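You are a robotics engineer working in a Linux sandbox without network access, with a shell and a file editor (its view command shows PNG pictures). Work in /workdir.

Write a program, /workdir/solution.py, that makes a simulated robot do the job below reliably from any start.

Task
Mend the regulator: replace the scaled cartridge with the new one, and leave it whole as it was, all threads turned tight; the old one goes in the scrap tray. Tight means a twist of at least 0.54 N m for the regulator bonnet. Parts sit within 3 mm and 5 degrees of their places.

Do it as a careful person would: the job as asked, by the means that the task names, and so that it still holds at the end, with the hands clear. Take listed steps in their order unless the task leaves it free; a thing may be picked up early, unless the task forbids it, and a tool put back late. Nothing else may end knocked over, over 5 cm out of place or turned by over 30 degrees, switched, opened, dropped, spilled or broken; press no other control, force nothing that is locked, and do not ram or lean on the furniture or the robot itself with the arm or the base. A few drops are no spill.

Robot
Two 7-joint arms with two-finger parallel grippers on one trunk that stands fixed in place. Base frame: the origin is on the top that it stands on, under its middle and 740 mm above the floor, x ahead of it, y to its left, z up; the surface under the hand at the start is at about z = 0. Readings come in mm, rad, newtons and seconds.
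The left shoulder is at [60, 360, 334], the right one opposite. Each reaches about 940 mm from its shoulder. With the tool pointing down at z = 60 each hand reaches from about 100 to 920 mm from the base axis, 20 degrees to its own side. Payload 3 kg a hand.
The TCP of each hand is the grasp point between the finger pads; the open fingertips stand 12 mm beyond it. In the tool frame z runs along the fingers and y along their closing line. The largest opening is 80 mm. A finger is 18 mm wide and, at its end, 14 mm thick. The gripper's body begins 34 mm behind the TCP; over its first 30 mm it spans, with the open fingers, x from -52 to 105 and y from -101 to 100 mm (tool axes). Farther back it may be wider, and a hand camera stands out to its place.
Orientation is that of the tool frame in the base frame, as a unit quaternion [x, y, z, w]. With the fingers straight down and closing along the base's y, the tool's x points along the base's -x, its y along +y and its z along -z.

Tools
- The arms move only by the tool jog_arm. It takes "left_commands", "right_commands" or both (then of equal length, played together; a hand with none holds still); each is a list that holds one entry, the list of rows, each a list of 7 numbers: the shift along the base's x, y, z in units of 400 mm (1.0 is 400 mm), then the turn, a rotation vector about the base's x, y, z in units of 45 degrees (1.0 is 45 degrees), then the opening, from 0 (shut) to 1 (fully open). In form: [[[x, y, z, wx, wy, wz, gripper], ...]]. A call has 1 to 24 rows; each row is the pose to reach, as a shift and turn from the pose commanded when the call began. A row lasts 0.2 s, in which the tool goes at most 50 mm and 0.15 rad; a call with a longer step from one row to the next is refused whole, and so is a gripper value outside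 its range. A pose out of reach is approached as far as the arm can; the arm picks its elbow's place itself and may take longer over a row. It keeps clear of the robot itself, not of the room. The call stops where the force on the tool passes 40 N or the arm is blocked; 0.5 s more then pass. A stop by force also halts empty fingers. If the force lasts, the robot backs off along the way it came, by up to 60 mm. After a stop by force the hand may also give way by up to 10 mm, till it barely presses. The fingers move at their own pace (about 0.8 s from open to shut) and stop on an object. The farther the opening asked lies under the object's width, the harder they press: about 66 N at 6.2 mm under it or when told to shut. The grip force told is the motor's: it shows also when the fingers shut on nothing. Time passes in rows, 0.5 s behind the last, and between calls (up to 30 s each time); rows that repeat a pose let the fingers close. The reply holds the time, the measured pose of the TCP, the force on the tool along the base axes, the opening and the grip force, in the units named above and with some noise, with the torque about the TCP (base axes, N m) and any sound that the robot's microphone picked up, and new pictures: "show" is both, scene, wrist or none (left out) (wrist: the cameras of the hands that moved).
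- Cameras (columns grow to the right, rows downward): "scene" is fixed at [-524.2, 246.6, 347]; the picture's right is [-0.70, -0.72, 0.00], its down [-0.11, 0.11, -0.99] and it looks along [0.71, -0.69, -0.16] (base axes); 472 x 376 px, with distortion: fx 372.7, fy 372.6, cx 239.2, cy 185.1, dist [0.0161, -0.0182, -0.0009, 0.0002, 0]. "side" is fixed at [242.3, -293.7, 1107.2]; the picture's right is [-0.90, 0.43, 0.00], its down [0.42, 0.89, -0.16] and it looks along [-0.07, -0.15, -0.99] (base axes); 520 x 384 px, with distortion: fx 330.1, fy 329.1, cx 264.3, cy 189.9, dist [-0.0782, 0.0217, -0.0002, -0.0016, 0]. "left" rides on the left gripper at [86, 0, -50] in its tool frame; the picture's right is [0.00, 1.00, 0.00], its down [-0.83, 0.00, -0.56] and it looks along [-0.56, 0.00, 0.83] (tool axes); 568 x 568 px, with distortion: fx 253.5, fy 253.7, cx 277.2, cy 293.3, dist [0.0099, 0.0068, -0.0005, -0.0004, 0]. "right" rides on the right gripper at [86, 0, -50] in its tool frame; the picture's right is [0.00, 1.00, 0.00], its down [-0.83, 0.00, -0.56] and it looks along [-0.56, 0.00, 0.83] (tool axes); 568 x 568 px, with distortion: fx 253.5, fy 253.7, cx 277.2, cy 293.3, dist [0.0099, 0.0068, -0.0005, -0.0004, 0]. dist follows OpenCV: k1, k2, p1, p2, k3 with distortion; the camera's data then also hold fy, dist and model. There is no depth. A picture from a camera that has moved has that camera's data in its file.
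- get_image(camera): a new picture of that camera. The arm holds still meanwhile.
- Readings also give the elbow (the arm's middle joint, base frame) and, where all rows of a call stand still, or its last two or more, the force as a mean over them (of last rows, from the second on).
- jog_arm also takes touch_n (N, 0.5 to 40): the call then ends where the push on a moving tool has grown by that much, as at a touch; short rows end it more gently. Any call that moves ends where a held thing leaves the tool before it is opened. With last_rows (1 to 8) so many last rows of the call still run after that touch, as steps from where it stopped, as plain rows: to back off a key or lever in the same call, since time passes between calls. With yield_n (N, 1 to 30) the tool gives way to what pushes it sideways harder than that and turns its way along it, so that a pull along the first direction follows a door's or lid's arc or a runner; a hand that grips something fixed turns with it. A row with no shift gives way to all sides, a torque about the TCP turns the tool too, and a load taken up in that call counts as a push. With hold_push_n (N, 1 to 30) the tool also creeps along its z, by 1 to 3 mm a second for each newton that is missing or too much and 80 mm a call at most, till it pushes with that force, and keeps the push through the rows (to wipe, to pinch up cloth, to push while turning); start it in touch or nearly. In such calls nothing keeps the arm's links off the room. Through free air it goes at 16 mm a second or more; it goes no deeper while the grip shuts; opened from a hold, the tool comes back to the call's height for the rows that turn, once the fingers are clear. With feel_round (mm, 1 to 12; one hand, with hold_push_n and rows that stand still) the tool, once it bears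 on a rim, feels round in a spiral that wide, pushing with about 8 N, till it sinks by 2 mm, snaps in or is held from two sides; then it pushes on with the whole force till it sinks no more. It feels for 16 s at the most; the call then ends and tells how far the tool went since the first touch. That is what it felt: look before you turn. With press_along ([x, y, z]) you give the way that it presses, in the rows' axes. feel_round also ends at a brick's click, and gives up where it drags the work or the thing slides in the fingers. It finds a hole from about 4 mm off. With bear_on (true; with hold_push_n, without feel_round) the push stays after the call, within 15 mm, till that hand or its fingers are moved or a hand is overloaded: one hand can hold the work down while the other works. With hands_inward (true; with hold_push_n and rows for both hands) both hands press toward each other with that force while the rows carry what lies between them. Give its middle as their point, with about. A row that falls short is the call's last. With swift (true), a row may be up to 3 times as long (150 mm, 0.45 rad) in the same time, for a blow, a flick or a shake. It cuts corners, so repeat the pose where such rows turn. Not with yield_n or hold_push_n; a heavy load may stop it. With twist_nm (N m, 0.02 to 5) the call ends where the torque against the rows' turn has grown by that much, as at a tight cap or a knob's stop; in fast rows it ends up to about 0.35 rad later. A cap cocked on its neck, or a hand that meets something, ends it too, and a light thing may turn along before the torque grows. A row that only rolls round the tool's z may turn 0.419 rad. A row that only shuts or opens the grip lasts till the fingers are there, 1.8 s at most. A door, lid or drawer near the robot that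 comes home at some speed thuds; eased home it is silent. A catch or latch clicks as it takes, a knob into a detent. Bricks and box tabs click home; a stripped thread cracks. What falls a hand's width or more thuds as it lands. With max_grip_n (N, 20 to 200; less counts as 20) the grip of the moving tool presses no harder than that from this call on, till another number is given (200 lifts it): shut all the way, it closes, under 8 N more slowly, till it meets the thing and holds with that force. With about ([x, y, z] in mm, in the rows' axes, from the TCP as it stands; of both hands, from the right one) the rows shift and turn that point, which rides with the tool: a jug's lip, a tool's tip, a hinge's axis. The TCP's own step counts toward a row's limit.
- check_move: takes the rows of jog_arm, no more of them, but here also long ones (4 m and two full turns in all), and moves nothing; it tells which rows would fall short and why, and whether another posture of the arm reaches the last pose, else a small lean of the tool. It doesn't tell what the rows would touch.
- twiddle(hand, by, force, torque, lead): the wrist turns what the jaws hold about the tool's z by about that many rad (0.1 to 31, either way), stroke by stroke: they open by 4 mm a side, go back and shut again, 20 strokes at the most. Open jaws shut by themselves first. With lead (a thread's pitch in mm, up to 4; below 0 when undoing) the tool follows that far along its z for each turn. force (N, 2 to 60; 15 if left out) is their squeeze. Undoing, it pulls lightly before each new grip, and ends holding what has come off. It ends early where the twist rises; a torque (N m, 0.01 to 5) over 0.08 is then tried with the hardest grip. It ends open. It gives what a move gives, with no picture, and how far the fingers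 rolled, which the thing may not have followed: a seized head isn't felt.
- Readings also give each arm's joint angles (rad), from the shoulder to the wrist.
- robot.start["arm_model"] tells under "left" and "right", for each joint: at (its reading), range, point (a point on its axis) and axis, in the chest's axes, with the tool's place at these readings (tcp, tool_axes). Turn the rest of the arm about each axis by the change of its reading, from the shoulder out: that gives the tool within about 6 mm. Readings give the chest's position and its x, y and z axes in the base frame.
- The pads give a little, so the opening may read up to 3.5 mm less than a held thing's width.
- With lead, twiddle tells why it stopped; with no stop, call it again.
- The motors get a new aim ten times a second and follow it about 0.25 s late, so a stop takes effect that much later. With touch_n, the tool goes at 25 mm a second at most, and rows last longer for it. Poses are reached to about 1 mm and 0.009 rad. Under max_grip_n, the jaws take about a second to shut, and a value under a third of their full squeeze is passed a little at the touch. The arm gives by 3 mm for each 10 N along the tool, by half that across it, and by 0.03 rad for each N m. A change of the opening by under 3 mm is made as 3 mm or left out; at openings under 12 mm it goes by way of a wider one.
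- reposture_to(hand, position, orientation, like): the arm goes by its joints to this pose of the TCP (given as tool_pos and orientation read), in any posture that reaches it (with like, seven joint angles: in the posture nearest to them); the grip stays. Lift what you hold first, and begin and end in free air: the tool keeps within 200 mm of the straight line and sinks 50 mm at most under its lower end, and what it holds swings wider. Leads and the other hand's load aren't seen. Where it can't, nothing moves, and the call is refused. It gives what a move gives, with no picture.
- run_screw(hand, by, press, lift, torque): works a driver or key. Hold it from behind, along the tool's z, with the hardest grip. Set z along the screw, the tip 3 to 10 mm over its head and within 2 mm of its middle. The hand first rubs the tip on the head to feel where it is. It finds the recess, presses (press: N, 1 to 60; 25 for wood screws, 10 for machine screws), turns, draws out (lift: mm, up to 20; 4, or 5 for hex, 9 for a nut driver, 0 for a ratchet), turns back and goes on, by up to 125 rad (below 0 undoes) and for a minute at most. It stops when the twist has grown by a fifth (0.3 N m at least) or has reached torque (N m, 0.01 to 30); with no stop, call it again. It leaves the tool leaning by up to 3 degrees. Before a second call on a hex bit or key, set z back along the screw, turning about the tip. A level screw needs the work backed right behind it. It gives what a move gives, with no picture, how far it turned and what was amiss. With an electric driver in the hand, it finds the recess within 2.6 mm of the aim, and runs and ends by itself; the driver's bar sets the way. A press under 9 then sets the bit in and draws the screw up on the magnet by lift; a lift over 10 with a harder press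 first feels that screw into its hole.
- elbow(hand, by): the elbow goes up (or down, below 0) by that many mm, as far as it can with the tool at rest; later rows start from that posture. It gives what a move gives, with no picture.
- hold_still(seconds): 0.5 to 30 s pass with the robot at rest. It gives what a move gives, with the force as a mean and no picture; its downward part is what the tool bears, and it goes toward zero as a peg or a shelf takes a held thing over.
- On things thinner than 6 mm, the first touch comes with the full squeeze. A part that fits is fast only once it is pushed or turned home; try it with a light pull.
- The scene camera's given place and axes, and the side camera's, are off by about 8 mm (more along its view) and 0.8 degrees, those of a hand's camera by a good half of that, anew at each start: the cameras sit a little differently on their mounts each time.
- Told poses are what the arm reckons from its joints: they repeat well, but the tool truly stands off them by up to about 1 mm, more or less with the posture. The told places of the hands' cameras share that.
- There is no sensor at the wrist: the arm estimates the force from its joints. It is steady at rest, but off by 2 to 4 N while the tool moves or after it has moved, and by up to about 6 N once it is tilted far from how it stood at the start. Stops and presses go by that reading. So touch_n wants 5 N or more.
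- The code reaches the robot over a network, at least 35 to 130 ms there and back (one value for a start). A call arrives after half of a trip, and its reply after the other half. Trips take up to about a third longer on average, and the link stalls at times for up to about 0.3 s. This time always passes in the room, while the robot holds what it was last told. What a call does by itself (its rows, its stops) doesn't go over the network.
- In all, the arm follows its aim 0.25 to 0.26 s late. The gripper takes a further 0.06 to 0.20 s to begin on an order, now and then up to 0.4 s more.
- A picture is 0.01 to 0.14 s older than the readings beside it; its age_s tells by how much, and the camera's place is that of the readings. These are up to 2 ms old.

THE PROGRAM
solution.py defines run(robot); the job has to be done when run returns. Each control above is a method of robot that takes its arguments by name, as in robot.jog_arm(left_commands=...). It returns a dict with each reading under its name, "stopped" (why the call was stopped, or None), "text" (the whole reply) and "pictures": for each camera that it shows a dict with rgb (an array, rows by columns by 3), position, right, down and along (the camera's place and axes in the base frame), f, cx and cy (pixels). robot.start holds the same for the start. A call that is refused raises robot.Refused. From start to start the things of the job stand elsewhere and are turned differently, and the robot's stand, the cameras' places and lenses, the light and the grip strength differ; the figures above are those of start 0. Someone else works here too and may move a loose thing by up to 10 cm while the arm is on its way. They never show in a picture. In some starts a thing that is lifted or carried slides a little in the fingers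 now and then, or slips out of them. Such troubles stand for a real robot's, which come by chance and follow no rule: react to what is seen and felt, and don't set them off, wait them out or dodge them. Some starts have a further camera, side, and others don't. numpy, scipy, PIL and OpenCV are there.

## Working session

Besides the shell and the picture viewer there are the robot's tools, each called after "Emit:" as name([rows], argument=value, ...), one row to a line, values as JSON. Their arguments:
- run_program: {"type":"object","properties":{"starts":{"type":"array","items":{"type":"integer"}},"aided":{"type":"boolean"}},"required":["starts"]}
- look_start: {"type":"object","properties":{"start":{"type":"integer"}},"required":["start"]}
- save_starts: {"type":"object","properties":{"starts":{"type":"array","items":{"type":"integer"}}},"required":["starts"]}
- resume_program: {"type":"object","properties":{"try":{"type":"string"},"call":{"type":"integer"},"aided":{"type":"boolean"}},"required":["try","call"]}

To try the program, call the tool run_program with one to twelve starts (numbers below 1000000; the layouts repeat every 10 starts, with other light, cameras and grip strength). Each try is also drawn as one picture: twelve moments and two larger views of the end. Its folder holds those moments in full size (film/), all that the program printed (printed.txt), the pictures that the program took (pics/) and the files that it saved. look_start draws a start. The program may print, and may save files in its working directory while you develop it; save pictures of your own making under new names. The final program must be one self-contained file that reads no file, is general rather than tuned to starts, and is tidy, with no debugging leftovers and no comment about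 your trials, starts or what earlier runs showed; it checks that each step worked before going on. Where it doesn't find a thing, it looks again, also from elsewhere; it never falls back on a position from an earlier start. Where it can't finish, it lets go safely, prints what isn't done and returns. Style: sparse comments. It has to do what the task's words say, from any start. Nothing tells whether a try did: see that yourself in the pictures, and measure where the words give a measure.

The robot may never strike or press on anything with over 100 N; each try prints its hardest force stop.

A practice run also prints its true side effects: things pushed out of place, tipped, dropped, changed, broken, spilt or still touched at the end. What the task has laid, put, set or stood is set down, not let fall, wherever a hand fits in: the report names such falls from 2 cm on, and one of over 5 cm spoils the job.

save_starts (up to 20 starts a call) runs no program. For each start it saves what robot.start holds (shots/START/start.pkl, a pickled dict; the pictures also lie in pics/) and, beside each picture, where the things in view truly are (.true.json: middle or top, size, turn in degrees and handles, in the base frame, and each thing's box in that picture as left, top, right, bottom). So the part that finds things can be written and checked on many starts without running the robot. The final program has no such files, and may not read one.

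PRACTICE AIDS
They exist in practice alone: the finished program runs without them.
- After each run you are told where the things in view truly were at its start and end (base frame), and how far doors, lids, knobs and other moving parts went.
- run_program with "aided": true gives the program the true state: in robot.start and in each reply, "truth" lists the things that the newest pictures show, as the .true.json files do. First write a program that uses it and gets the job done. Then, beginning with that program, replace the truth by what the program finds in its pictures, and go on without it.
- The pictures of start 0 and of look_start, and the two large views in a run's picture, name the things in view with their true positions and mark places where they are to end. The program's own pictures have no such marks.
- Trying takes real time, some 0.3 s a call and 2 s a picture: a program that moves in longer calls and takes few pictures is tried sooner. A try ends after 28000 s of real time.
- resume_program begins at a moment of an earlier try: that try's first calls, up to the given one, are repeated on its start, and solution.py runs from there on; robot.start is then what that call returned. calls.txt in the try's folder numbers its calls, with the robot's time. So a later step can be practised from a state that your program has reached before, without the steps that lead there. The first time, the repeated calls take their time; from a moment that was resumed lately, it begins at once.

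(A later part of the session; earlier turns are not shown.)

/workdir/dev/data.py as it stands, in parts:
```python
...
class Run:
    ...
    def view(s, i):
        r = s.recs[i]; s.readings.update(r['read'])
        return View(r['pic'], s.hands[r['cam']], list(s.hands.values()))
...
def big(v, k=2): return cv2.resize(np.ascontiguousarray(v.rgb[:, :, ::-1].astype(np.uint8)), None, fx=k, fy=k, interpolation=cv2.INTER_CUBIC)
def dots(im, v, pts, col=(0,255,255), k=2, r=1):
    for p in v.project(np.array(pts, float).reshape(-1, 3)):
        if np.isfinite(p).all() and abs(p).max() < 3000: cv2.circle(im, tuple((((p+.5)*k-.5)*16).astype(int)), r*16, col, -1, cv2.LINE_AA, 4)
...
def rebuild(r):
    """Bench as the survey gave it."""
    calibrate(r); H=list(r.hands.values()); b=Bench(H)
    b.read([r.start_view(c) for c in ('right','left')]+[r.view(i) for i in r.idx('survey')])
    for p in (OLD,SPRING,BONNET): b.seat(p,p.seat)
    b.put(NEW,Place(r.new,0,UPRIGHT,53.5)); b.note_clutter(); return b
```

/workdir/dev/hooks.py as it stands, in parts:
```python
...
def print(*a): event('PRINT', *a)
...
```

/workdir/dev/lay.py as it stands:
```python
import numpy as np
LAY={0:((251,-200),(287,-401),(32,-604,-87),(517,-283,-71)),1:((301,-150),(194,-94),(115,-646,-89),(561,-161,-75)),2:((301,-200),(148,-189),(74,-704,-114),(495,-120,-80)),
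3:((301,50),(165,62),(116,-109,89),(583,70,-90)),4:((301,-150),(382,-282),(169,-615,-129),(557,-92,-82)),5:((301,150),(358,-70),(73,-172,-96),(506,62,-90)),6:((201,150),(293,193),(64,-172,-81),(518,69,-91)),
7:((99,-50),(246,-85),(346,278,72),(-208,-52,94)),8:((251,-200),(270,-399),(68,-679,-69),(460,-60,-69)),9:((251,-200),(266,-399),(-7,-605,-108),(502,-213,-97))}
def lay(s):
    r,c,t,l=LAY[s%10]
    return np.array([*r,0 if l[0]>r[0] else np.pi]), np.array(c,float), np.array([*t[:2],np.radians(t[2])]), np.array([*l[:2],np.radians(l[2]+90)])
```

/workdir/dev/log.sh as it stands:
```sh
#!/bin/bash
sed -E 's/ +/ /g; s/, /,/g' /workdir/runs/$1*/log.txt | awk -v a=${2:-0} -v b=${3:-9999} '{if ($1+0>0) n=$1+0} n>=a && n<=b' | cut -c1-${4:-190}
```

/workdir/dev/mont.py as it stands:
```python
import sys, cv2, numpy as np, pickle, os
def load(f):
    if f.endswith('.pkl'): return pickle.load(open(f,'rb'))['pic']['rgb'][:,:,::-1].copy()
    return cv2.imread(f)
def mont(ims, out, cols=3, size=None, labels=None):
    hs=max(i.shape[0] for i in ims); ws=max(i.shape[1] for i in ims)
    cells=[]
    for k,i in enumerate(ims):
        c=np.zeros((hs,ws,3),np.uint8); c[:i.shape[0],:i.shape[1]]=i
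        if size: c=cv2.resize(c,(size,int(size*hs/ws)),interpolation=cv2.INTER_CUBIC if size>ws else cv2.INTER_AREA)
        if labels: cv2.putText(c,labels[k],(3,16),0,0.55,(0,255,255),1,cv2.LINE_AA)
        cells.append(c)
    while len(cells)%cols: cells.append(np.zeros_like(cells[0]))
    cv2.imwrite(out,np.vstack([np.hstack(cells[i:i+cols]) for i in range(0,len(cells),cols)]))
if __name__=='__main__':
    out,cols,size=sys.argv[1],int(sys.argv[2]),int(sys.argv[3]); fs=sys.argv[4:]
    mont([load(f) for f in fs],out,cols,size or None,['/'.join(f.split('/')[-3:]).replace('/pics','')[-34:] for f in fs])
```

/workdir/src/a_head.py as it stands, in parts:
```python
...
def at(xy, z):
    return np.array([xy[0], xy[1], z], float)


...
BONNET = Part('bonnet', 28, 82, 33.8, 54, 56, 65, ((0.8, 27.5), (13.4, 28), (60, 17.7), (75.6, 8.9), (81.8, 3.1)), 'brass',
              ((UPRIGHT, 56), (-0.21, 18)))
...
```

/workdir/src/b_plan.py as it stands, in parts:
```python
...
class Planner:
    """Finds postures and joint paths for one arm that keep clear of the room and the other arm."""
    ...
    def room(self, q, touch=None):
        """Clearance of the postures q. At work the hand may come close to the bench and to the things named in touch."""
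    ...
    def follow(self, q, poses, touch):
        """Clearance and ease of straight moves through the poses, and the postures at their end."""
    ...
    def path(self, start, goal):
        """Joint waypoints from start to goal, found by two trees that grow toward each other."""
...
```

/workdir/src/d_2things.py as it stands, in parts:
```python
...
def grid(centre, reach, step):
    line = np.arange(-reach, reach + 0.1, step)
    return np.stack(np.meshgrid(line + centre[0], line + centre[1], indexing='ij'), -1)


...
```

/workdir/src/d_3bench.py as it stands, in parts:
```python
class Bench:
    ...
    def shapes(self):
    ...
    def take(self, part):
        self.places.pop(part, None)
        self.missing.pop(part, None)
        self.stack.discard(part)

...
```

Emit:
run_program(starts=[40,41,42,43,44,45,46,47,48,49,22,25], aided=true)

```text
start 40: the program ran to its end; ended at 599 s after 269 calls; force stops 0; side effects: none; picture: runs/013_start40/film.png
truly, at the start (base frame, mm): new cartridge middle [287.0, -401.0, 28.0], turned -56.0 degrees; regulator bonnet middle [251.0, -200.0, 106.0], turned -90.0 degrees; scrap tray top [32.0, -604.0, 4.0], turned -87.0 degrees; leaflet middle [517.0, -283.0, 133.0], turned -71.0 degrees; bonnet spanner middle [238.0, -567.0, 22.0], turned -3.0 degrees; tool rest middle [238.0, -567.0, 10.0], turned -3.0 degrees
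truly, at the end (base frame, mm): new cartridge middle [251.0, -200.0, 66.0], turned -67.0 degrees; regulator bonnet middle [251.0, -200.0, 106.0], turned -11.0 degrees; scaled cartridge middle [32.0, -603.0, 32.0], turned 135.0 degrees; scrap tray top [32.0, -604.0, 4.0], turned -87.0 degrees; bonnet spanner middle [238.0, -567.0, 22.0], turned -3.0 degrees
153 MOVED regulator spring [256.0, 72.0, 21.0] [322. 117.  21.] 0
154 TROUBLE the spring is not where it was
188 fit>fetch>pick>rise>go stopped in row 5 (left hand): the held thing left the tool; the commanded pose is now the measured one
188 TROUBLE the bonnet slipped out of the fingers
END t599 calls 269 cpu 33

start 41: the program ran to its end; ended at 530 s after 230 calls; force stops 0; side effects: none; picture: runs/013_start41/film.png
truly, at the start (base frame, mm): new cartridge middle [194.0, -94.0, 28.0], turned -177.0 degrees; regulator bonnet middle [301.0, -150.0, 106.0], turned -90.0 degrees; scrap tray top [115.0, -646.0, 4.0], turned -89.0 degrees; leaflet middle [561.0, -161.0, 133.0], turned -75.0 degrees; bonnet spanner middle [289.0, -384.0, 22.0], turned 15.0 degrees; tool rest middle [289.0, -384.0, 10.0], turned 15.0 degrees
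truly, at the end (base frame, mm): new cartridge middle [301.0, -150.0, 66.0], turned -158.0 degrees; regulator bonnet middle [301.0, -150.0, 106.0], turned -23.0 degrees; scaled cartridge middle [116.0, -669.0, 32.0], turned 52.0 degrees; scrap tray top [115.0, -646.0, 4.0], turned -89.0 degrees
END t530 calls 230 cpu 27

start 42: the program ran to its end; ended at 528 s after 224 calls; force stops 1, the hardest at 40 N; side effects: none; picture: runs/013_start42/film.png
truly, at the start (base frame, mm): new cartridge middle [148.0, -189.0, 28.0], turned -4.0 degrees; regulator bonnet middle [301.0, -200.0, 106.0], turned -90.0 degrees; scrap tray top [74.0, -704.0, 4.0], turned -114.0 degrees; leaflet middle [495.0, -120.0, 133.0], turned -80.0 degrees; bonnet spanner middle [221.0, -471.0, 22.0], turned 2.0 degrees; tool rest middle [220.0, -471.0, 10.0], turned 2.0 degrees
truly, at the end (base frame, mm): new cartridge middle [301.0, -200.0, 66.0], turned 25.0 degrees; regulator bonnet middle [301.0, -200.0, 106.0], turned 18.0 degrees; scaled cartridge middle [72.0, -704.0, 32.0], turned 148.0 degrees; scrap tray top [74.0, -704.0, 4.0], turned -114.0 degrees
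86 ng_out>park>set_down>feel stopped in row 15 (left hand): the force on the tool passed its limit at 40 N (the readings are from after the stop); the commande
END t528 calls 224 cpu 27

start 43: the program ran to its end; ended at 390 s after 148 calls; force stops 0; side effects: none; picture: runs/013_start43/film.png
truly, at the start (base frame, mm): new cartridge middle [165.0, 62.0, 28.0], turned -28.0 degrees; regulator bonnet middle [301.0, 50.0, 106.0], turned -90.0 degrees; scrap tray top [116.0, -109.0, 4.0], turned 89.0 degrees; diaphragm box middle [661.0, 550.0, 30.0], turned -86.0 degrees; leaflet middle [583.0, 70.0, 133.0], turned -90.0 degrees; bonnet spanner middle [451.0, -310.0, 22.0], turned 0.0 degrees
truly, at the end (base frame, mm): new cartridge middle [165.0, 62.0, 28.0], turned -28.0 degrees; regulator spring middle [416.0, 504.0, 21.0], turned -71.0 degrees; regulator bonnet middle [319.0, -200.0, 41.0], turned -123.0 degrees; scaled cartridge middle [453.0, 75.0, 18.0], turned -81.0 degrees; scrap tray top [116.0, -109.0, 4.0], turned 89.0 degrees; bonnet spanner middle [451.0, -310.0, 22.0], turned 0.0 degrees; tool rest middle [451.0, -310.0, 10.0], turned 0.0 degrees; scrap tray middle [116.0, -109.0, 13.0], turned 89.0 degrees; leaflet middle [583.0, 70.0, 133.0], turned -90.0 degrees
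136 TROUBLE the old cartridge has been moved
145 TROUBLE the old cartridge has been moved
148 TROUBLE the old cartridge has been moved
148 TROUBLE the old cartridge is out of clear reach
PRINT Stopped, as the old cartridge is out of clear reach. Not done: put the old cartridge in the scrap tray; fit the new cartridge; fit the spring; screw the bonnet on t
END t390 calls 148 cpu 105

start 44: the program ran to its end; ended at 557 s after 229 calls; force stops 1, the hardest at 58 N; side effects: none; picture: runs/013_start44/film.png
truly, at the start (base frame, mm): new cartridge middle [382.0, -282.0, 28.0], turned -160.0 degrees; regulator bonnet middle [301.0, -150.0, 106.0], turned -90.0 degrees; scrap tray top [169.0, -615.0, 4.0], turned -129.0 degrees; bonnet spanner middle [320.0, -425.0, 22.0], turned -20.0 degrees; tool rest middle [320.0, -425.0, 10.0], turned -20.0 degrees; leaflet middle [557.0, -92.0, 133.0], turned -82.0 degrees; scrap tray middle [169.0, -615.0, 13.0], turned -129.0 degrees
truly, at the end (base frame, mm): new cartridge middle [301.0, -150.0, 66.0], turned -158.0 degrees; regulator bonnet middle [301.0, -150.0, 106.0], turned 30.0 degrees; scaled cartridge middle [156.0, -635.0, 32.0], turned 142.0 degrees; scrap tray top [169.0, -615.0, 4.0], turned -129.0 degrees
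178 screw_on>fit>feel stopped in row 2 (right hand): the force on the tool passed its limit at 58 N (the readings are from after the stop); the commande
END t557 calls 229 cpu 27

start 45: the program ran to its end; ended at 536 s after 223 calls; force stops 0; side effects: none; picture: runs/013_start45/film.png
truly, at the start (base frame, mm): new cartridge middle [358.0, -70.0, 28.0], turned 161.0 degrees; regulator bonnet middle [301.0, 150.0, 106.0], turned -90.0 degrees; scrap tray top [73.0, -172.0, 4.0], turned -96.0 degrees; leaflet middle [506.0, 62.0, 133.0], turned -90.0 degrees; bonnet spanner middle [465.0, -234.0, 22.0], turned -20.0 degrees; tool rest middle [465.0, -234.0, 10.0], turned -20.0 degrees; diaphragm box middle [661.0, 650.0, 30.0], turned -86.0 degrees
truly, at the end (base frame, mm): new cartridge middle [301.0, 150.0, 66.0], turned 161.0 degrees; regulator bonnet middle [301.0, 150.0, 106.0], turned -124.0 degrees; scaled cartridge middle [79.0, -147.0, 32.0], turned -35.0 degrees; scrap tray top [73.0, -172.0, 4.0], turned -96.0 degrees
END t536 calls 223 cpu 26

start 46: the program ran to its end; ended at 515 s after 222 calls; force stops 0; side effects: none; picture: runs/013_start46/film.png
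truly, at the start (base frame, mm): new cartridge middle [293.0, 193.0, 28.0], turned 113.0 degrees; regulator bonnet middle [201.0, 150.0, 106.0], turned -90.0 degrees; scrap tray top [64.0, -172.0, 4.0], turned -81.0 degrees; leaflet middle [518.0, 69.0, 133.0], turned -91.0 degrees; diaphragm box middle [561.0, 650.0, 30.0], turned -86.0 degrees
truly, at the end (base frame, mm): new cartridge middle [201.0, 150.0, 66.0], turned 98.0 degrees; regulator bonnet middle [201.0, 150.0, 106.0], turned 123.0 degrees; scaled cartridge middle [55.0, -168.0, 32.0], turned 32.0 degrees; scrap tray top [64.0, -172.0, 4.0], turned -81.0 degrees
END t515 calls 222 cpu 32

start 47: the program ran to its end; ended at 643 s after 323 calls; force stops 0; side effects: none; picture: runs/013_start47/film.png
truly, at the start (base frame, mm): new cartridge middle [246.0, -85.0, 28.0], turned -39.0 degrees; regulator bonnet middle [99.0, -50.0, 106.0], turned 90.0 degrees; scrap tray top [346.0, 278.0, 4.0], turned 72.0 degrees; scrap tray middle [346.0, 278.0, 13.0], turned 72.0 degrees
truly, at the end (base frame, mm): new cartridge middle [99.0, -50.0, 66.0], turned -71.0 degrees; regulator spring middle [99.0, -50.0, 99.0], turned 83.0 degrees; regulator bonnet middle [99.0, -50.0, 106.0], turned 103.0 degrees; scaled cartridge middle [349.0, 280.0, 32.0], turned 133.0 degrees; scrap tray top [346.0, 278.0, 4.0], turned 72.0 degrees
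131 scrap_old>visit>travel REFUSED it found no way there; nothing moved
134 scrap_old>visit>travel REFUSED it found no way there; nothing moved
END t643 calls 321 cpu 35

start 48: the program ran to its end; ended at 541 s after 243 calls; force stops 0; side effects: none; picture: runs/013_start48/film.png
truly, at the start (base frame, mm): new cartridge middle [270.0, -399.0, 28.0], turned -41.0 degrees; regulator bonnet middle [251.0, -200.0, 106.0], turned -90.0 degrees; leaflet middle [460.0, -60.0, 133.0], turned -69.0 degrees; bonnet spanner middle [302.0, -494.0, 22.0], turned 8.0 degrees; tool rest middle [302.0, -494.0, 10.0], turned 8.0 degrees
truly, at the end (base frame, mm): new cartridge middle [251.0, -200.0, 66.0], turned -35.0 degrees; regulator bonnet middle [251.0, -200.0, 106.0], turned 55.0 degrees; scaled cartridge middle [64.0, -680.0, 32.0], turned 149.0 degrees; scrap tray top [68.0, -679.0, 4.0], turned -69.0 degrees
66 TROUBLE the way down is not clear
87 TROUBLE no free place for the spring
END t541 calls 243 cpu 29

start 49: the program ran to its end; ended at 573 s after 256 calls; force stops 0; side effects: none; picture: runs/013_start49/film.png
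truly, at the start (base frame, mm): new cartridge middle [266.0, -399.0, 28.0], turned -122.0 degrees; regulator bonnet middle [251.0, -200.0, 106.0], turned -90.0 degrees; scrap tray top [-7.0, -605.0, 4.0], turned -108.0 degrees; bonnet spanner middle [225.0, -613.0, 22.0], turned 22.0 degrees; leaflet middle [502.0, -213.0, 133.0], turned -97.0 degrees; tool rest middle [225.0, -613.0, 10.0], turned 22.0 degrees
truly, at the end (base frame, mm): new cartridge middle [252.0, -200.0, 66.0], turned -67.0 degrees; regulator bonnet middle [251.0, -200.0, 106.0], turned 41.0 degrees; scaled cartridge middle [-8.0, -604.0, 32.0], turned 131.0 degrees; scrap tray top [-7.0, -605.0, 4.0], turned -108.0 degrees; bonnet spanner middle [225.0, -613.0, 22.0], turned 22.0 degrees; tool rest middle [225.0, -613.0, 10.0], turned 22.0 degrees
119 tch>pick>approach>visit>travel REFUSED it found no way there; nothing moved
122 tch>pick>approach>visit>travel REFUSED it found no way there; nothing moved
163 MOVED regulator spring [416.0, 231.0, 21.0] [393. 135.  21.] 0
164 TROUBLE the spring has been moved
END t573 calls 254 cpu 31

start 22: the program ran to its end; ended at 532 s after 218 calls; force stops 0; side effects: none; picture: runs/013_start22/film.png
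truly, at the start (base frame, mm): new cartridge middle [148.0, -189.0, 28.0], turned -4.0 degrees; regulator bonnet middle [301.0, -200.0, 106.0], turned -90.0 degrees; leaflet middle [495.0, -120.0, 133.0], turned -80.0 degrees; bonnet spanner middle [221.0, -471.0, 22.0], turned 2.0 degrees; tool rest middle [220.0, -471.0, 10.0], turned 2.0 degrees
truly, at the end (base frame, mm): new cartridge middle [302.0, -200.0, 66.0], turned -4.0 degrees; regulator bonnet middle [301.0, -200.0, 106.0], turned 36.0 degrees; scaled cartridge middle [76.0, -700.0, 32.0], turned 141.0 degrees; scrap tray top [74.0, -704.0, 4.0], turned -114.0 degrees
END t532 calls 218 cpu 29

start 25: the program ran to its end; ended at 538 s after 225 calls; force stops 1, the hardest at 58 N; side effects: none; picture: runs/013_start25/film.png
truly, at the start (base frame, mm): new cartridge middle [358.0, -70.0, 28.0], turned 161.0 degrees; regulator bonnet middle [301.0, 150.0, 106.0], turned -90.0 degrees; scrap tray top [73.0, -172.0, 4.0], turned -96.0 degrees; leaflet middle [506.0, 62.0, 133.0], turned -90.0 degrees; bonnet spanner middle [465.0, -234.0, 22.0], turned -20.0 degrees; tool rest middle [465.0, -234.0, 10.0], turned -20.0 degrees
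truly, at the end (base frame, mm): new cartridge middle [301.0, 150.0, 67.0], turned -137.0 degrees; regulator bonnet middle [301.0, 150.0, 106.0], turned -121.0 degrees; scaled cartridge middle [74.0, -151.0, 32.0], turned -31.0 degrees; scrap tray top [73.0, -172.0, 4.0], turned -96.0 degrees
70 et_off>park>set_down>feel stopped in row 14 (right hand): the force on the tool passed its limit at 58 N (the readings are from after the stop); the command
END t538 calls 225 cpu 27
```

```bash
cd /workdir; for s in 40 41 42 44 45 46 47 48 49 22 25; do echo "$s: $(grep -E 'screw_on>tighten|screw_on [lr] ' runs/013_start$s/log.txt | tail -9 | sed -E 's/.*(tighten|screw_on) . t[0-9]+ .* y([-0-9.]+) F .* T ([-0-9.]+) g.*/\1:\2:\3/; s/tighten/t/; s/screw_on/s/' | tr '\n' ' ')"; done; dev/log.sh 013_start43 88 150 170 | grep -vE '# station .* -inf' | head -120
```

```text
40: s:99.3:-0.02 s:71.8:0.03 s:173.9:-0.45 t:173.2:0.42 t:171.1:0.45 t:169.1:0.57 t:166.8:0.8 t:164.7:0.81 s:163.2:0.0 
41: t:-151.8:0.51 t:-154.3:0.41 t:-157.0:0.26 t:-158.7:0.43 t:-160.8:0.56 t:-163.1:0.72 t:-165.1:0.79 t:-167.1:0.93 s:-169.1:0.08 
42: s:-150.2:-0.39 t:-150.9:0.4 t:-153.1:0.5 t:-155.3:0.53 t:-157.5:0.58 t:-159.6:0.74 t:-161.7:0.77 t:-163.9:0.9 s:-165.5:-0.07 
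44: s:-169.9:0.2 t:-171.4:-0.2 t:-173.7:0.05 t:-175.5:0.5 t:-177.9:0.74 t:-180.0:0.74 t:177.8:0.88 t:175.6:0.94 s:175.6:0.07 
45: s:161.9:-0.01 s:134.1:0.01 s:-93.2:-0.32 t:-93.7:0.55 t:-95.8:0.61 t:-98.1:0.68 t:-100.2:0.8 t:-102.3:0.8 s:-103.8:0.02 
46: t:-97.0:0.23 t:-99.3:0.41 t:-101.3:0.54 t:-103.2:0.58 t:-105.6:0.72 t:-108.1:0.64 t:-110.0:0.84 t:-111.9:0.89 s:-113.9:-0.04 
47: t:-176.6:0.31 t:-179.1:0.32 t:178.4:0.24 t:176.4:0.42 t:174.5:0.52 t:172.5:0.75 t:170.4:0.56 t:168.1:0.85 s:166.6:-0.05 
48: s:-145.6:-0.32 t:-146.8:0.34 t:-149.3:0.37 t:-151.0:0.5 t:-153.4:0.56 t:-155.5:0.65 t:-157.7:0.74 t:-159.7:0.85 s:-161.2:-0.03 
49: t:-156.5:0.28 t:-158.2:0.32 t:-160.7:0.5 t:-162.6:0.62 t:-164.8:0.71 t:-166.9:0.88 t:-168.9:0.78 t:-171.3:0.88 s:-172.8:-0.02 
22: s:109.1:0.09 s:81.6:0.11 s:-148.1:-0.41 t:-148.5:0.62 t:-150.7:0.64 t:-152.8:0.74 t:-155.3:0.73 t:-157.5:0.83 s:-159.0:0.05 
25: s:135.5:-0.12 s:163.2:-0.04 s:135.6:-0.12 s:-90.8:-0.19 t:-91.5:0.59 t:-93.7:0.55 t:-96.0:0.66 t:-98.1:0.86 s:-99.7:0.12 
88 take_spring_out>park>rise>go l t209 [415.7,504.0,215.0] y163.1 F [1.8,-1.1,-0.3] T 0.12 g 47.9 
 # station l [301.07 49.97 91.5 ] yaw 1.67 lean 0.00 sweep 0.0 room 78
 # station l [ 116. -108. 57.5] yaw 1.95 lean 0.00 sweep 0.0 room 41
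89 scrap_old>fetch>pick>approach l t212 cpu1.0 [415.8,503.9,214.9] y163.1 F [1.8,-1.2,-0.2] T 0.11 g 43.8 
90 rap_old>fetch>pick>approach>visit>travel l t213 [446.6,341.6,215.5] y140.6 F [1.2,-0.8,-0.6] T 0.05 g 43.8 dev 0.02 
91 rap_old>fetch>pick>approach>visit>travel l t215 [406.2,180.4,215.4] y118.0 F [3.6,0.6,-0.6] T -0.07 g 43.8 dev 0.03 
92 rap_old>fetch>pick>approach>visit>travel l t216 [300.9,49.6,215.4] y95.8 F [2.1,1.2,-0.7] T 0.03 g 43.8 dev 0.04 
93 fetch>pick>approach>descend>go l t221 [301.3,49.9,114.3] y95.9 F [1.9,-0.5,0.1] T 0.1 g 43.8 
94 scrap_old>fetch>pick>approach>feel l t223 [301.1,49.9,91.0] y95.9 F [0.9,-0.4,1.4] T 0.05 g 43.8 
95 scrap_old>fetch>pick>grip l t225 [301.2,49.9,91.0] y95.9 F [1.4,-0.3,1.6] T 0.03 g 14.3 
96 scrap_old>fetch>pick l t229 [301.1,50.2,134.3] y95.9 F [1.3,-0.5,-2.9] T -0.13 g 14.3 
97 scrap_old>fetch>pick>rise>go l t230 [300.8,50.2,215.2] y95.9 F [1.3,-1.1,-0.5] T -0.01 g 14.3 
!! 98 scrap_old>visit>travel stopped (left hand): the held thing left the tool; the commanded pose is now the measured one
!! 98 scrap_old>visit>travel ['heard: thud']
98 scrap_old>visit>travel l t232 [358.7,53.7,308.5] y105.7 F [2.9,-0.2,-0.9] T -0.05 g 0.0 dev 0.03 STOP
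!! 98 TROUBLE the old cartridge slipped out of the fingers
 # station l [228.7 53.7 400. ] yaw 0.00 lean 0.00 sweep 0.0 room 117
99 scrap_old>recall>find>visit>travel l t235 [332.2,50.6,329.3] y171.3 F [3.5,0.4,-1.8] T 0.04 g 0.0 dev 0.05 
100 scrap_old>recall>find>visit>travel l t237 [301.4,49.7,351.3] y-125.8 F [2.6,-0.6,-1.2] T 0.12 g 0.0 dev 0.06 
101 scrap_old>recall>find>visit>travel l t239 [267.0,50.5,375.7] y-62.0 F [3.1,-2.3,-2.5] T -0.08 g 0.0 dev 0.07 
102 scrap_old>recall>find>visit>travel l t241 [228.3,53.9,399.5] y0.1 F [2.9,-1.6,-1.4] T 0.03 g 0.0 dev 0.09 
!! 103 MOVED scaled cartridge [301.0,50.0,66.0] [453. 75. 18.] 80
103 scrap_old>recall>find PIC p09 
 # find_part old cartridge 0.76 [ 476.7 -276.3 1.9 0.15] true [453.0,75.0,18.0] 80 -81.0
 # station l [ 476.28 -275.06 22.2 ] yaw 5.04 lean -0.30 sweep 0.0 room -13
 # station r [ 476.28 -275.06 22.2 ] yaw 5.04 lean -0.30 sweep 0.0 room -13
 # station l [ 475.76 -273.53 22.44] yaw 1.90 lean 0.70 sweep 0.0 room -13
 # station r [ 475.76 -273.53 22.44] yaw 1.90 lean 0.70 sweep 0.0 room -13
 # station l [ 475.93 -274.03 22.36] yaw 1.90 lean 0.50 sweep 0.0 room -13
 # station r [ 475.93 -274.03 22.36] yaw 1.90 lean 0.50 sweep 0.0 room -13
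 # station l [ 476.7 -276.3 22. ] yaw 5.04 lean 0.00 sweep 0.0 room -13
 # station r [ 476.7 -276.3 22. ] yaw 5.04 lean 0.00 sweep 0.0 room -13
 # station l [ 476.7 -276.3 22. ] yaw 1.90 lean 0.00 sweep 0.0 room -13
 # station r [ 476.7 -276.3 22. ] yaw 1.90 lean 0.00 sweep 0.0 room -13
!! 103 TROUBLE the old cartridge is out of clear reach
 # station r [ 346.7 -276.3 400. ] yaw 0.00 lean 0.00 sweep 0.0 room 103
104 recall>find>visit>retire>travel l t250 cpu6.8 [364.7,172.6,411.7] y-35.0 F [1.1,-0.7,-0.8] T -0.04 g 0.0 dev 0.06 
105 recall>find>visit>retire>travel l t252 [427.8,347.4,422.5] y-70.0 F [3.1,-1.6,-0.8] T 0.02 g 0.0 dev 0.04 
106 recall>find>visit>retire>travel l t255 [395.3,535.4,432.4] y-105.0 F [1.0,-2.3,-0.8] T -0.11 g 0.0 dev 0.00 
107 recall>find>visit>retire>travel l t257 [270.5,687.9,440.0] y-139.5 F [2.8,-1.1,-1.2] T 0.01 g 0.0 dev 0.00 
108 scrap_old>recall>find>visit>travel r t259 [399.1,-465.0,435.0] y90.3 F [-0.7,-1.1,0.6] T 0.0 g 80.1 dev 0.00 
109 scrap_old>recall>find>visit>travel r t261 [384.5,-361.3,421.8] y45.8 F [-0.4,-2.4,0.2] T -0.11 g 80.1 dev 0.01 
110 scrap_old>recall>find>visit>travel r t263 [347.1,-276.2,399.8] y0.1 F [-0.1,-1.1,-0.6] T -0.11 g 80.1 dev 0.01 
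111 scrap_old>recall>find PIC p10 
 # find_part old cartridge 0.93 [ 341.7 -178.3 0.79 0.15] true [453.0,75.0,18.0] 80 -81.0
 # station l [ 342.63 -177.37 22.2 ] yaw 3.93 lean -0.30 sweep 0.0 room -10
 # station r [ 342.63 -177.37 22.2 ] yaw 3.93 lean -0.30 sweep 0.0 room -10
 # station l [ 343.77 -176.23 22.44] yaw 0.79 lean 0.70 sweep 0.0 room -20
 # station r [ 343.77 -176.23 22.44] yaw 0.79 lean 0.70 sweep 0.0 room -20
 # station l [ 343.4 -176.6 22.36] yaw 0.79 lean 0.50 sweep 0.0 room -15
 # station r [ 343.4 -176.6 22.36] yaw 0.79 lean 0.50 sweep 0.0 room -15
 # station l [ 341.7 -178.3 22. ] yaw 3.93 lean 0.00 sweep 0.0 room -27
 # station r [ 341.7 -178.3 22. ] yaw 3.93 lean 0.00 sweep 0.0 room -27
 # station l [ 341.7 -178.3 22. ] yaw 0.79 lean 0.00 sweep 0.0 room -12
 # station r [ 341.7 -178.3 22. ] yaw 0.79 lean 0.00 sweep 0.0 room -12
!! 111 TROUBLE the old cartridge is out of clear reach
 # station r [ 211.7 -178.3 400. ] yaw 0.00 lean 0.00 sweep 0.0 room 78
112 scrap_old>recall>find>visit>travel r t271 cpu6.4 [212.0,-178.3,399.9] y-0.1 F [0.0,-1.4,-0.2] T 0.02 g 80.1 dev 0.01 
113 scrap_old>recall>find PIC p11 
 # find_part old cartridge 0.80 [ 484.7 -332.3 4.58 0.15] true [453.0,75.0,18.0] 80 -81.0
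 # station r [ 484.53 -333.6 22.2 ] yaw 7.73 lean -0.30 sweep 0.0 room -9
 # station r [ 484.33 -335.2 22.44] yaw 4.58 lean 0.70 sweep 0.0 room -9
 # station r [ 484.39 -334.68 22.36] yaw 4.58 lean 0.50 sweep 0.0 room -9
 # station r [ 484.7 -332.3 22. ] yaw 7.73 lean 0.00 sweep 0.0 room -9
 # station r [ 484.7 -332.3 22. ] yaw 4.58 lean 0.00 sweep 0.0 room -9
!! 113 TROUBLE the old cartridge is out of clear reach
 # station r [ 354.7 -332.3 400. ] yaw 0.00 lean 0.00 sweep 0.0 room 102
114 scrap_old>recall>find>visit>travel r t277 cpu4.6 [354.9,-332.6,399.6] y0.1 F [-1.4,-2.6,2.2] T 0.04 g 80.1 dev 0.01 
115 scrap_old>recall>find PIC p12 
 # find_part old cartridge 0.84 [ 331.7 -224.3 4.91 0.15] true [453.0,75.0,18.0] 80 -81.0
 # station l [ 331.95 -225.58 22.2 ] yaw 8.05 lean -0.30 sweep 0.0 room -13
 # station r [ 331.95 -225.58 22.2 ] yaw 8.05 lean -0.30 sweep 0.0 room -13
 # station l [ 332.27 -227.17 22.44] yaw 4.91 lean 0.70 sweep 0.0 room -2
 # station r [ 332.27 -227.17 22.44] yaw 4.91 lean 0.70 sweep 0.0 room -2
 # station l [ 332.17 -226.65 22.36] yaw 4.91 lean 0.50 sweep 0.0 room -2
 # station r [ 332.17 -226.65 22.36] yaw 4.91 lean 0.50 sweep 0.0 room -2
 # station l [ 331.7 -224.3 22. ] yaw 8.05 lean 0.00 sweep 0.0 room -20
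 # station r [ 331.7 -224.3 22. ] yaw 8.05 lean 0.00 sweep 0.0 room -20
 # station l [ 331.7 -224.3 22. ] yaw 4.91 lean 0.00 sweep 0.0 room -15
 # station r [ 331.7 -224.3 22. ] yaw 4.91 lean 0.00 sweep 0.0 room -15
!! 115 TROUBLE the old cartridge is out of clear reach
 # station r [ 201.7 -224.3 400. ] yaw 0.00 lean 0.00 sweep 0.0 room 65
116 scrap_old>recall>find>visit>travel r t285 cpu6.2 [201.7,-224.5,400.1] y0.0 F [0.4,-0.5,-0.6] T -0.13 g 80.1 dev 0.01 
117 scrap_old>recall>find PIC p13 
 # find_part old cartridge 0.74 [ 408.7 -278.3 1.7 0.15] true [453.0,75.0,18.0] 80 -81.0
 # station l [ 408.53 -277. 22.2 ] yaw 4.84 lean -0.30 sweep 0.0 room -9
 # station r [ 408.53 -277. 22.2 ] yaw 4.84 lean -0.30 sweep 0.0 room -9
 # station l [ 408.33 -275.4 22.44] yaw 1.70 lean 0.70 sweep 0.0 room -9
 # station r [ 408.33 -275.4 22.44] yaw 1.70 lean 0.70 sweep 0.0 room -9
 # station l [ 408.39 -275.92 22.36] yaw 1.70 lean 0.50 sweep 0.0 room -9
 # station r [ 408.39 -275.92 22.36] yaw 1.70 lean 0.50 sweep 0.0 room -9
 # station l [ 408.7 -278.3 22. ] yaw 4.84 lean 0.00 sweep 0.0 room -9
 # station r [ 408.7 -278.3 22. ] yaw 4.84 lean 0.00 sweep 0.0 room -9
 # station l [ 408.7 -278.3 22. ] yaw 1.70 lean 0.00 sweep 0.0 room -9
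 # station r [ 408.7 -278.3 22. ] yaw 1.70 lean 0.00 sweep 0.0 room -9
!! 117 TROUBLE the old cartridge is out of clear reach
 # station r [ 278.7 -278.3 400. ] yaw 0.00 lean 0.00 sweep 0.0 room 75
118 scrap_old>recall>find>visit>travel r t292 cpu6.7 [278.7,-278.7,399.9] y0.1 F [-0.9,-0.1,0.5] T -0.17 g 80.1 dev 0.00 
119 scrap_old>recall>find PIC p14 
 # find_part old cartridge 0.94 [166.7 61.7 0. 1.57] true [453.0,75.0,18.0] 80 -81.0
 # station l [166.7 61.7 53.5] yaw 2.05 lean 0.00 sweep 0.0 room 3
 # station l [ 116. -108. 57.5] yaw 1.87 lean 0.00 sweep 0.0 room 42
 # station r [166.7 61.7 53.5] yaw 2.05 lean 0.00 sweep 0.0 room 3
 # station r [ 116. -108. 57.5] yaw 2.03 lean 0.00 sweep 0.0 room -2
 # station r [117.25 -83.03 57.5 ] yaw -0.42 lean 0.00 sweep 0.0 room -18
 # station r [ 127.99 -108.6 57.5 ] yaw 1.39 lean 0.00 sweep 0.0 room -1
 # station r [ 104.01 -107.4 57.5 ] yaw -1.21 lean 0.00 sweep 0.0 room -272
 # station l [166.7 61.7 55.35] yaw -1.09 lean 0.25 sweep 0.0 room 4
 # station l [ 116. -108. 57.5] yaw -0.19 lean 0.25 sweep 0.0 room 35
 # station r [166.7 61.7 55.35] yaw 2.05 lean 0.25 sweep 0.0 room 4
 # station r [ 116. -108. 57.5] yaw 1.41 lean 0.25 sweep 0.0 room 11
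 # station r [117.25 -83.03 57.5 ] yaw 2.03 lean 0.25 sweep 0.0 room 19
 # station r [ 114.75 -132.97 57.5 ] yaw 1.26 lean 0.25 sweep 0.0 room 6
 # station r [ 127.99 -108.6 57.5 ] yaw 0.38 lean 0.25 sweep 0.0 room 19
 # station r [ 104.01 -107.4 57.5 ] yaw 1.44 lean 0.25 sweep 0.0 room 10
 # station l [166.7 61.7 55.86] yaw 2.04 lean -0.35 sweep 0.0 room 4
 # station l [ 116. -108. 57.5] yaw 3.08 lean -0.35 sweep 0.0 room 45
 # station r [166.7 61.7 55.86] yaw 2.05 lean -0.35 sweep 0.0 room 4
 # station r [ 116. -108. 57.5] yaw -1.43 lean -0.35 sweep 0.0 room 23
 # station r [117.25 -83.03 57.5 ] yaw 3.14 lean -0.35 sweep 0.0 room 30
```

View /workdir/runs/013_start43/film.png

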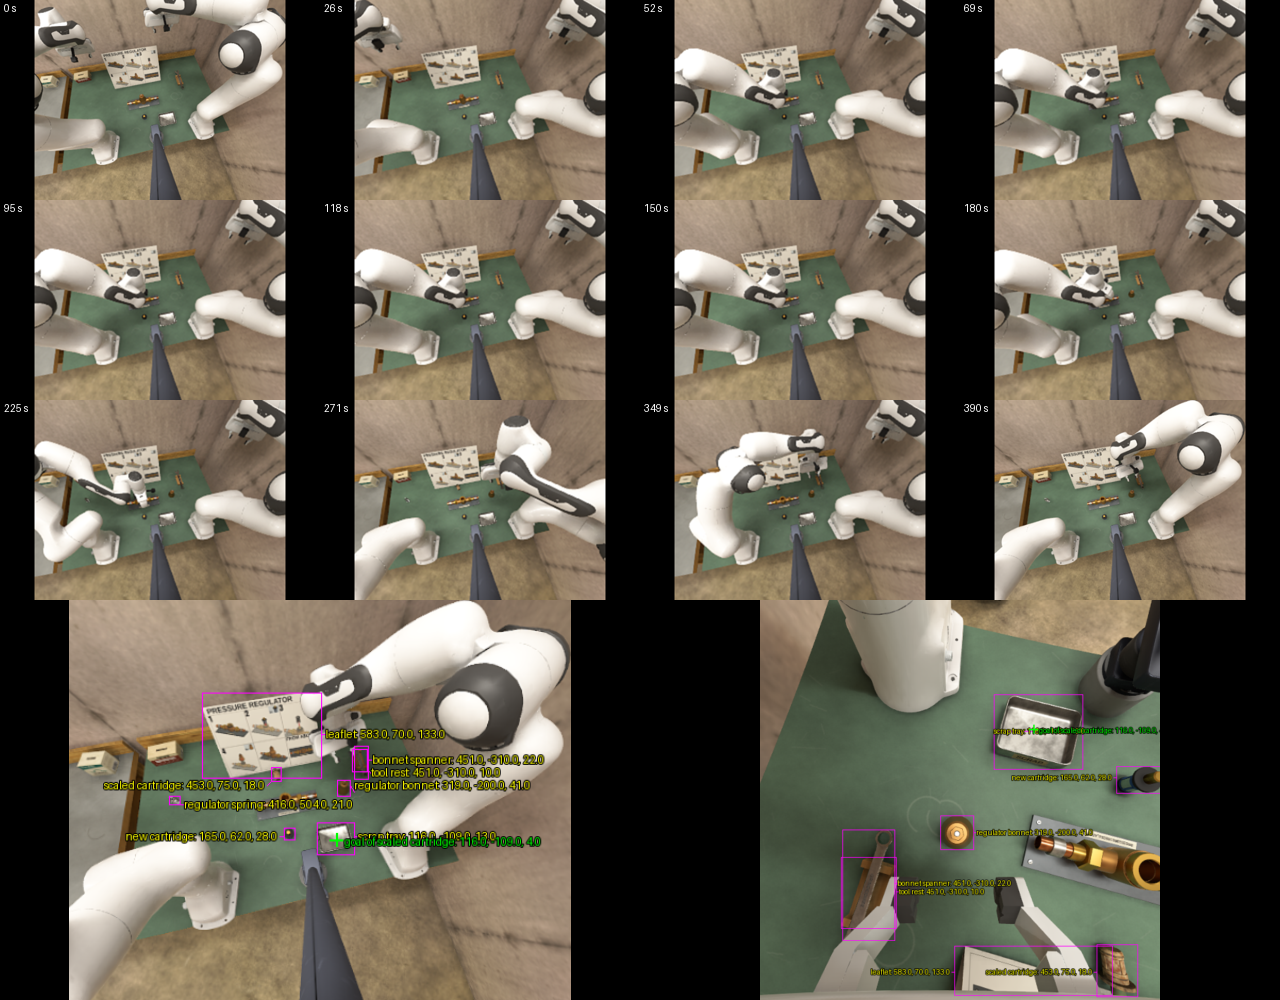

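```bash
cd /workdir; grep -h -E 'passed its limit' runs/*/log.txt | sed -E 's/^!! [0-9]+ //; s/ stopped.*limit at/ /; s/N.*//' | sort | uniq -c | sort -k3 -n | tail -40; dev/log.sh 013_start48 62 92 170; dev/log.sh 013_start44 174 182;  dev/log.sh 013_start25 68 73
```

```text
      1 TROUBLE the right hand was  106 
      1 TROUBLE the right hand was  111 
      1 TROUBLE the right hand was  114 
      1 TROUBLE the right hand was  40 
      1 TROUBLE the right hand was  41 
      1 TROUBLE the right hand was  57 
      1 TROUBLE the right hand was  69 
      1 TROUBLE the right hand was  79 
      1 TROUBLE the right hand was  84 
      1 TROUBLE the right hand was  85 
      1 TROUBLE the right hand was  86 
      1 >pick>approach>descend>go  40 
      1 et_off>park>set_down>feel  40 
      1 fit_new>fit>feel  40 
      2 fit>feel  40 
      2 ng_out>park>set_down>feel  40 
      2 park>set_down>feel  40 
      1 >pick>approach>descend>go  41 
      1 unscrew  50 
      1 fit_new>fit>feel  51 
      1 fit_new>fit>feel  53 
      1 >pick>approach>descend>go  57 
      1 et_off>park>set_down>feel  58 
      1 fit_new>fit>feel  58 
      1 screw_on>fit>feel  58 
      1 unscrew  66 
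      1 >pick>approach>descend>go  69 
      1 unscrew  76 
      1 >pick>approach>descend>go  79 
      1 >pick>approach>descend>go  84 
      1 >pick>approach>descend>go  85 
      1 >pick>approach>descend>go  86 
      1 >pick>approach>descend>go  106 
      1 >pick>approach>descend>go  111 
      1 >pick>approach>descend>go  114 
62 take_bonnet_off>unscrew l t145 [250.6,-200.7,141.2] y-131.8 F [0.4,-0.2,-2.8] T -0.01 g 33.8 [bonnet [ 0. 1. 15.] t0] 
63 take_bonnet_off>unscrew>rise>go l t146 [250.2,-200.1,215.1] y-131.8 F [-0.3,-1.4,-1.4] T 0.08 g 33.8 [bonnet [ 1. 1. 16.] t0] 
 # station l [ 352. -328. 56.] yaw -3.10 lean 0.00 sweep 0.0 room 41
64 take_bonnet_off>park>visit>travel l t148 [300.3,-276.8,221.3] y-154.8 F [0.0,1.1,-1.8] T -0.02 g 33.8 dev 0.06 [bonnet [ 1. 0. 15.] t0] 
65 take_bonnet_off>park>visit>travel l t150 [352.2,-328.6,214.6] y-177.4 F [-0.3,0.1,-0.6] T 0.04 g 33.8 dev 0.04 [bonnet [-0. -1. 16.] t0] 
66 take_bonnet_off>park PIC p07 
!! 66 TROUBLE the way down is not clear
 # station l [208. 8. 56.] yaw -1.76 lean 0.00 sweep 0.0 room 42
67 recover>park>visit>travel l t152 [362.4,-229.0,129.4] y-149.0 F [1.9,0.2,-1.0] T 0.0 g 33.8 dev 0.00 [bonnet [ 1. 1. 16.] t12] 
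68 recover>park>visit>travel l t153 [333.4,-164.1,153.4] y-126.1 F [0.6,0.7,-1.4] T 0.03 g 33.8 dev 0.02 [bonnet [ 0. 0. 16.] t17] 
69 recover>park>visit>travel l t155 [257.7,-80.6,184.5] y-113.9 F [2.2,-0.9,-0.5] T 0.0 g 33.8 dev 0.03 [bonnet [ 0. 0. 16.] t14] 
70 recover>park>visit>travel l t156 [208.5,8.3,214.5] y-100.6 F [0.6,-2.4,-0.4] T 0.22 g 33.8 dev 0.02 [bonnet [-0. 1. 15.] t0] 
71 recover>park PIC p08 
72 recover>park>set_down>descend>go l t163 [208.3,7.8,74.0] y-100.6 F [0.9,-0.3,0.6] T 0.13 g 33.8 [bonnet [ 0. 1. 16.] t0] 
73 recover>park>set_down>feel l t166 [207.6,8.1,56.9] y-100.6 F [-0.3,0.7,-0.7] T 0.1 g 33.8 [bonnet [ 0. 0. 16.] t0] STOP
74 recover>park>set_down l t168 [207.6,8.2,56.7] y-100.6 F [-0.6,0.6,1.0] T 0.12 g 53.9 
75 recover>park>rise>go l t170 [208.1,7.7,214.6] y-100.6 F [0.0,-0.9,-1.3] T 0.13 g 53.9 
 # station l [ 250.46 -200.05 111. ] yaw -1.76 lean 0.00 sweep 0.0 room 61
76 take_spring_out>pick>approach l t172 [208.1,7.7,214.6] y-100.6 F [-0.1,-0.9,-1.3] T 0.13 g 48.0 
77 ke_spring_out>pick>approach>visit>travel l t173 [240.3,-99.5,231.1] y-101.3 F [1.4,1.3,0.0] T -0.14 g 48.0 dev 0.05 
78 ke_spring_out>pick>approach>visit>travel l t174 [250.4,-200.1,215.3] y-101.2 F [0.4,2.0,2.2] T 0.15 g 48.0 dev 0.06 
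79 take_spring_out>pick>approach>descend>go l t178 [250.6,-200.0,139.6] y-101.2 F [-0.6,-0.5,0.2] T 0.18 g 48.0 
80 take_spring_out>pick>approach>feel l t180 [250.5,-200.1,111.1] y-101.2 F [-0.5,-0.4,2.4] T 0.16 g 48.0 
81 take_spring_out>pick>grip l t182 [250.5,-200.1,111.1] y-101.2 F [-0.6,-0.3,2.5] T 0.14 g 25.1 
82 take_spring_out>pick l t186 [250.7,-199.9,151.0] y-101.2 F [1.3,-0.6,-1.2] T 0.08 g 25.1 
83 take_spring_out>pick>rise>go l t187 [250.1,-199.5,215.5] y-101.1 F [0.0,0.1,0.2] T 0.05 g 25.1 
 # station l [ 144. -152. 33.] yaw -0.13 lean 0.00 sweep 0.0 room 32
84 take_spring_out>park>visit>travel l t189 [215.9,-184.7,221.6] y-54.4 F [-0.3,-0.5,0.3] T -0.09 g 25.1 dev 0.04 
85 take_spring_out>park>visit>travel l t191 [201.3,-168.4,218.5] y-4.0 F [0.3,-0.2,-0.4] T 0.03 g 25.1 dev 0.05 
86 take_spring_out>park>visit>travel l t192 [143.3,-151.6,215.2] y-7.3 F [2.0,-0.8,-0.3] T 0.17 g 25.1 dev 0.05 
87 take_spring_out>park PIC p09 
!! 87 TROUBLE no free place for the spring
 # station l [ 352. -264. 33.] yaw 2.81 lean 0.00 sweep 0.0 room 24
 # station l [384. 344. 33.] yaw 1.54 lean 0.00 sweep 0.0 room 16
 # station l [448. 344. 33.] yaw 0.53 lean 0.00 sweep 0.0 room 49
88 recover>park>visit>travel l t196 cpu2.0 [300.9,-136.8,267.2] y9.6 F [-0.1,0.4,0.5] T 0.14 g 25.1 dev 0.04 [spring [-1. 0. 12.] t23] 
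89 recover>park>visit>travel l t198 [487.1,-31.2,369.8] y34.8 F [-0.2,-0.8,-1.0] T 0.02 g 25.1 dev 0.02 [spring [-0. 0. 11.] t47] 
90 recover>park>visit>travel l t199 [584.2,183.7,320.0] y62.8 F [-0.6,-1.1,-2.4] T 0.21 g 25.1 dev 0.00 [spring [-1. 0. 11.] t55] 
91 recover>park>visit>travel l t201 [514.9,234.9,264.6] y40.8 F [0.6,-0.5,-0.4] T -0.04 g 25.1 dev 0.03 [spring [-0. 0. 11.] t33] 
92 recover>park>visit>travel l t203 [459.1,326.6,206.5] y32.1 F [0.4,-0.4,1.1] T 0.09 g 25.1 dev 0.02 [spring [-1. 0. 11.] t6] 
174 screw_on>fit>visit>travel r t411 [301.0,-150.0,214.6] y87.1 F [-0.3,-0.6,-0.4] T 0.01 g 33.9 dev 0.06 [bonnet [ 1. -0. 15.] t0] 
175 screw_on>fit>descend>go r t414 [301.2,-149.9,160.5] y87.1 F [-0.8,1.4,-1.1] T 0.12 g 33.9 [bonnet [ 1. 0. 15.] t0] 
176 screw_on>fit>go r t415 [301.2,-149.9,160.6] y87.1 F [-0.7,1.4,-1.1] T 0.13 g 33.9 [bonnet [ 1. 0. 15.] t0] 
177 screw_on>fit>feel r t420 [300.8,-150.1,127.7] y87.1 F [0.7,1.0,-0.9] T -0.05 g 33.9 [bonnet [ 1. -0. 15.] t1] 
!! 178 screw_on>fit>feel stopped in row 2 (right hand): the force on the tool passed its limit at 58 N (the readings are from after the stop); the commande
178 screw_on>fit>feel r t421 [301.0,-149.1,126.9] y87.0 F [6.8,1.0,-3.5] T 0.15 g 33.9 [bonnet [ 1. -0. 15.] t0] STOP
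179 screw_on>fit r t423 [301.0,-149.2,126.8] y86.9 F [-0.7,0.4,-0.4] T 0.04 g 53.8 
180 screw_on>fit>rise>go r t425 [300.6,-149.2,215.4] y86.9 F [-0.5,0.1,0.6] T -0.03 g 53.8 
181 screw_on>reach_bonnet>approach r t426 [300.6,-149.2,215.3] y86.9 F [-0.4,0.1,0.6] T -0.03 g 53.8 
182 ew_on>reach_bonnet>approach>visit>travel r t428 [303.7,-147.9,215.2] y128.9 F [-0.9,-0.1,0.3] T 0.0 g 53.8 dev 0.07 
68 take_bonnet_off>park PIC p07 
69 take_bonnet_off>park>set_down>descend>go r t164 [239.7,-71.8,74.1] y87.1 F [0.0,-0.4,-0.4] T -0.07 g 33.8 [bonnet [ 0. -0. 16.] t0] 
!! 70 et_off>park>set_down>feel stopped in row 14 (right hand): the force on the tool passed its limit at 58 N (the readings are from after the stop); the command
70 take_bonnet_off>park>set_down>feel r t167 [239.3,-71.4,56.8] y87.1 F [-0.9,1.6,1.2] T -0.13 g 33.8 [bonnet [ 1. -1. 16.] t0] STOP
71 take_bonnet_off>park>set_down r t169 [239.3,-71.4,56.7] y87.1 F [-0.9,1.5,3.0] T -0.11 g 54.0 
72 take_bonnet_off>park>rise>go r t170 [239.8,-72.1,215.2] y87.1 F [0.0,1.8,1.8] T -0.05 g 54.0 
 # station r [300.91 149.98 111. ] yaw 2.40 lean 0.00 sweep 0.0 room 61
73 take_spring_out>pick>approach r t172 [239.8,-72.0,215.1] y87.1 F [0.0,1.8,1.8] T -0.05 g 47.9 
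```

```bash
cd /workdir; dev/log.sh 013_start48 0 22 200 | grep -E 'station|retire|read'; cat > /tmp/c5.py <<'E'
import sys; sys.path.insert(0,'/workdir/dev')
from data import *
r=Run('/workdir/runs/013_start48'); b=rebuild(r); b.take(BONNET)
v=r.view(6); L,R=r.hands['left'],r.hands['right']
print(L.q,R.q,R.pos)
for name,sh in list(b.shapes.items())+[('none',None)]:
    p=Planner(L.arm,{name:sh} if sh else {},(R.arm,R.q),True)
    print(name,p.room(L.q),p.follow(L.q,[(x,L.rot) for x in np.linspace(L.pos,at(L.pos,74),5)],[]))
v=r.view(8); im=big(v,1.5); dots(im,v,np.c_[grid((144,-152),40,5).reshape(-1,2),np.zeros(289)],k=1.5)
cv2.imwrite('view/a.png',im)
E
python3 /tmp/c5.py
```

```text
 # read True [ 248. -200. 0.] [ 64. -680. 0.31] [455.9 -55.13 0.37]
 # station r [ 248. -200. 121.] yaw -0.86 lean 0.00 sweep 2.6 room -2530
 # station l [ 248. -200. 121.] yaw 2.68 lean 0.00 sweep 2.6 room 29
[ 1.04  0.76  0.2   1.25 -0.14  1.14 -1.86] [ 0.67 -1.27 -0.57  2.53 -0.55  1.79 -2.79] [ 302.4 -457.2  439.5]
stand [-8.95] (array([-8.95]), array([50.7]), array([[ 1.05,  0.96,  0.17,  1.27, -0.17,  0.92, -1.84]]))
clutter [-8.95] (array([-8.95]), array([50.7]), array([[ 1.05,  0.96,  0.17,  1.27, -0.17,  0.92, -1.84]]))
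new cartridge [-8.95] (array([-8.95]), array([50.7]), array([[ 1.05,  0.96,  0.17,  1.27, -0.17,  0.92, -1.84]]))
regulator [-8.95] (array([-8.95]), array([50.7]), array([[ 1.05,  0.96,  0.17,  1.27, -0.17,  0.92, -1.84]]))
walls [-8.95] (array([-8.95]), array([50.7]), array([[ 1.05,  0.96,  0.17,  1.27, -0.17,  0.92, -1.84]]))
tray [-8.95] (array([-8.95]), array([50.7]), array([[ 1.05,  0.96,  0.17,  1.27, -0.17,  0.92, -1.84]]))
leaflet [-8.95] (array([-8.95]), array([50.7]), array([[ 1.05,  0.96,  0.17,  1.27, -0.17,  0.92, -1.84]]))
none [-8.95] (array([-8.95]), array([50.7]), array([[ 1.05,  0.96,  0.17,  1.27, -0.17,  0.92, -1.84]]))
```

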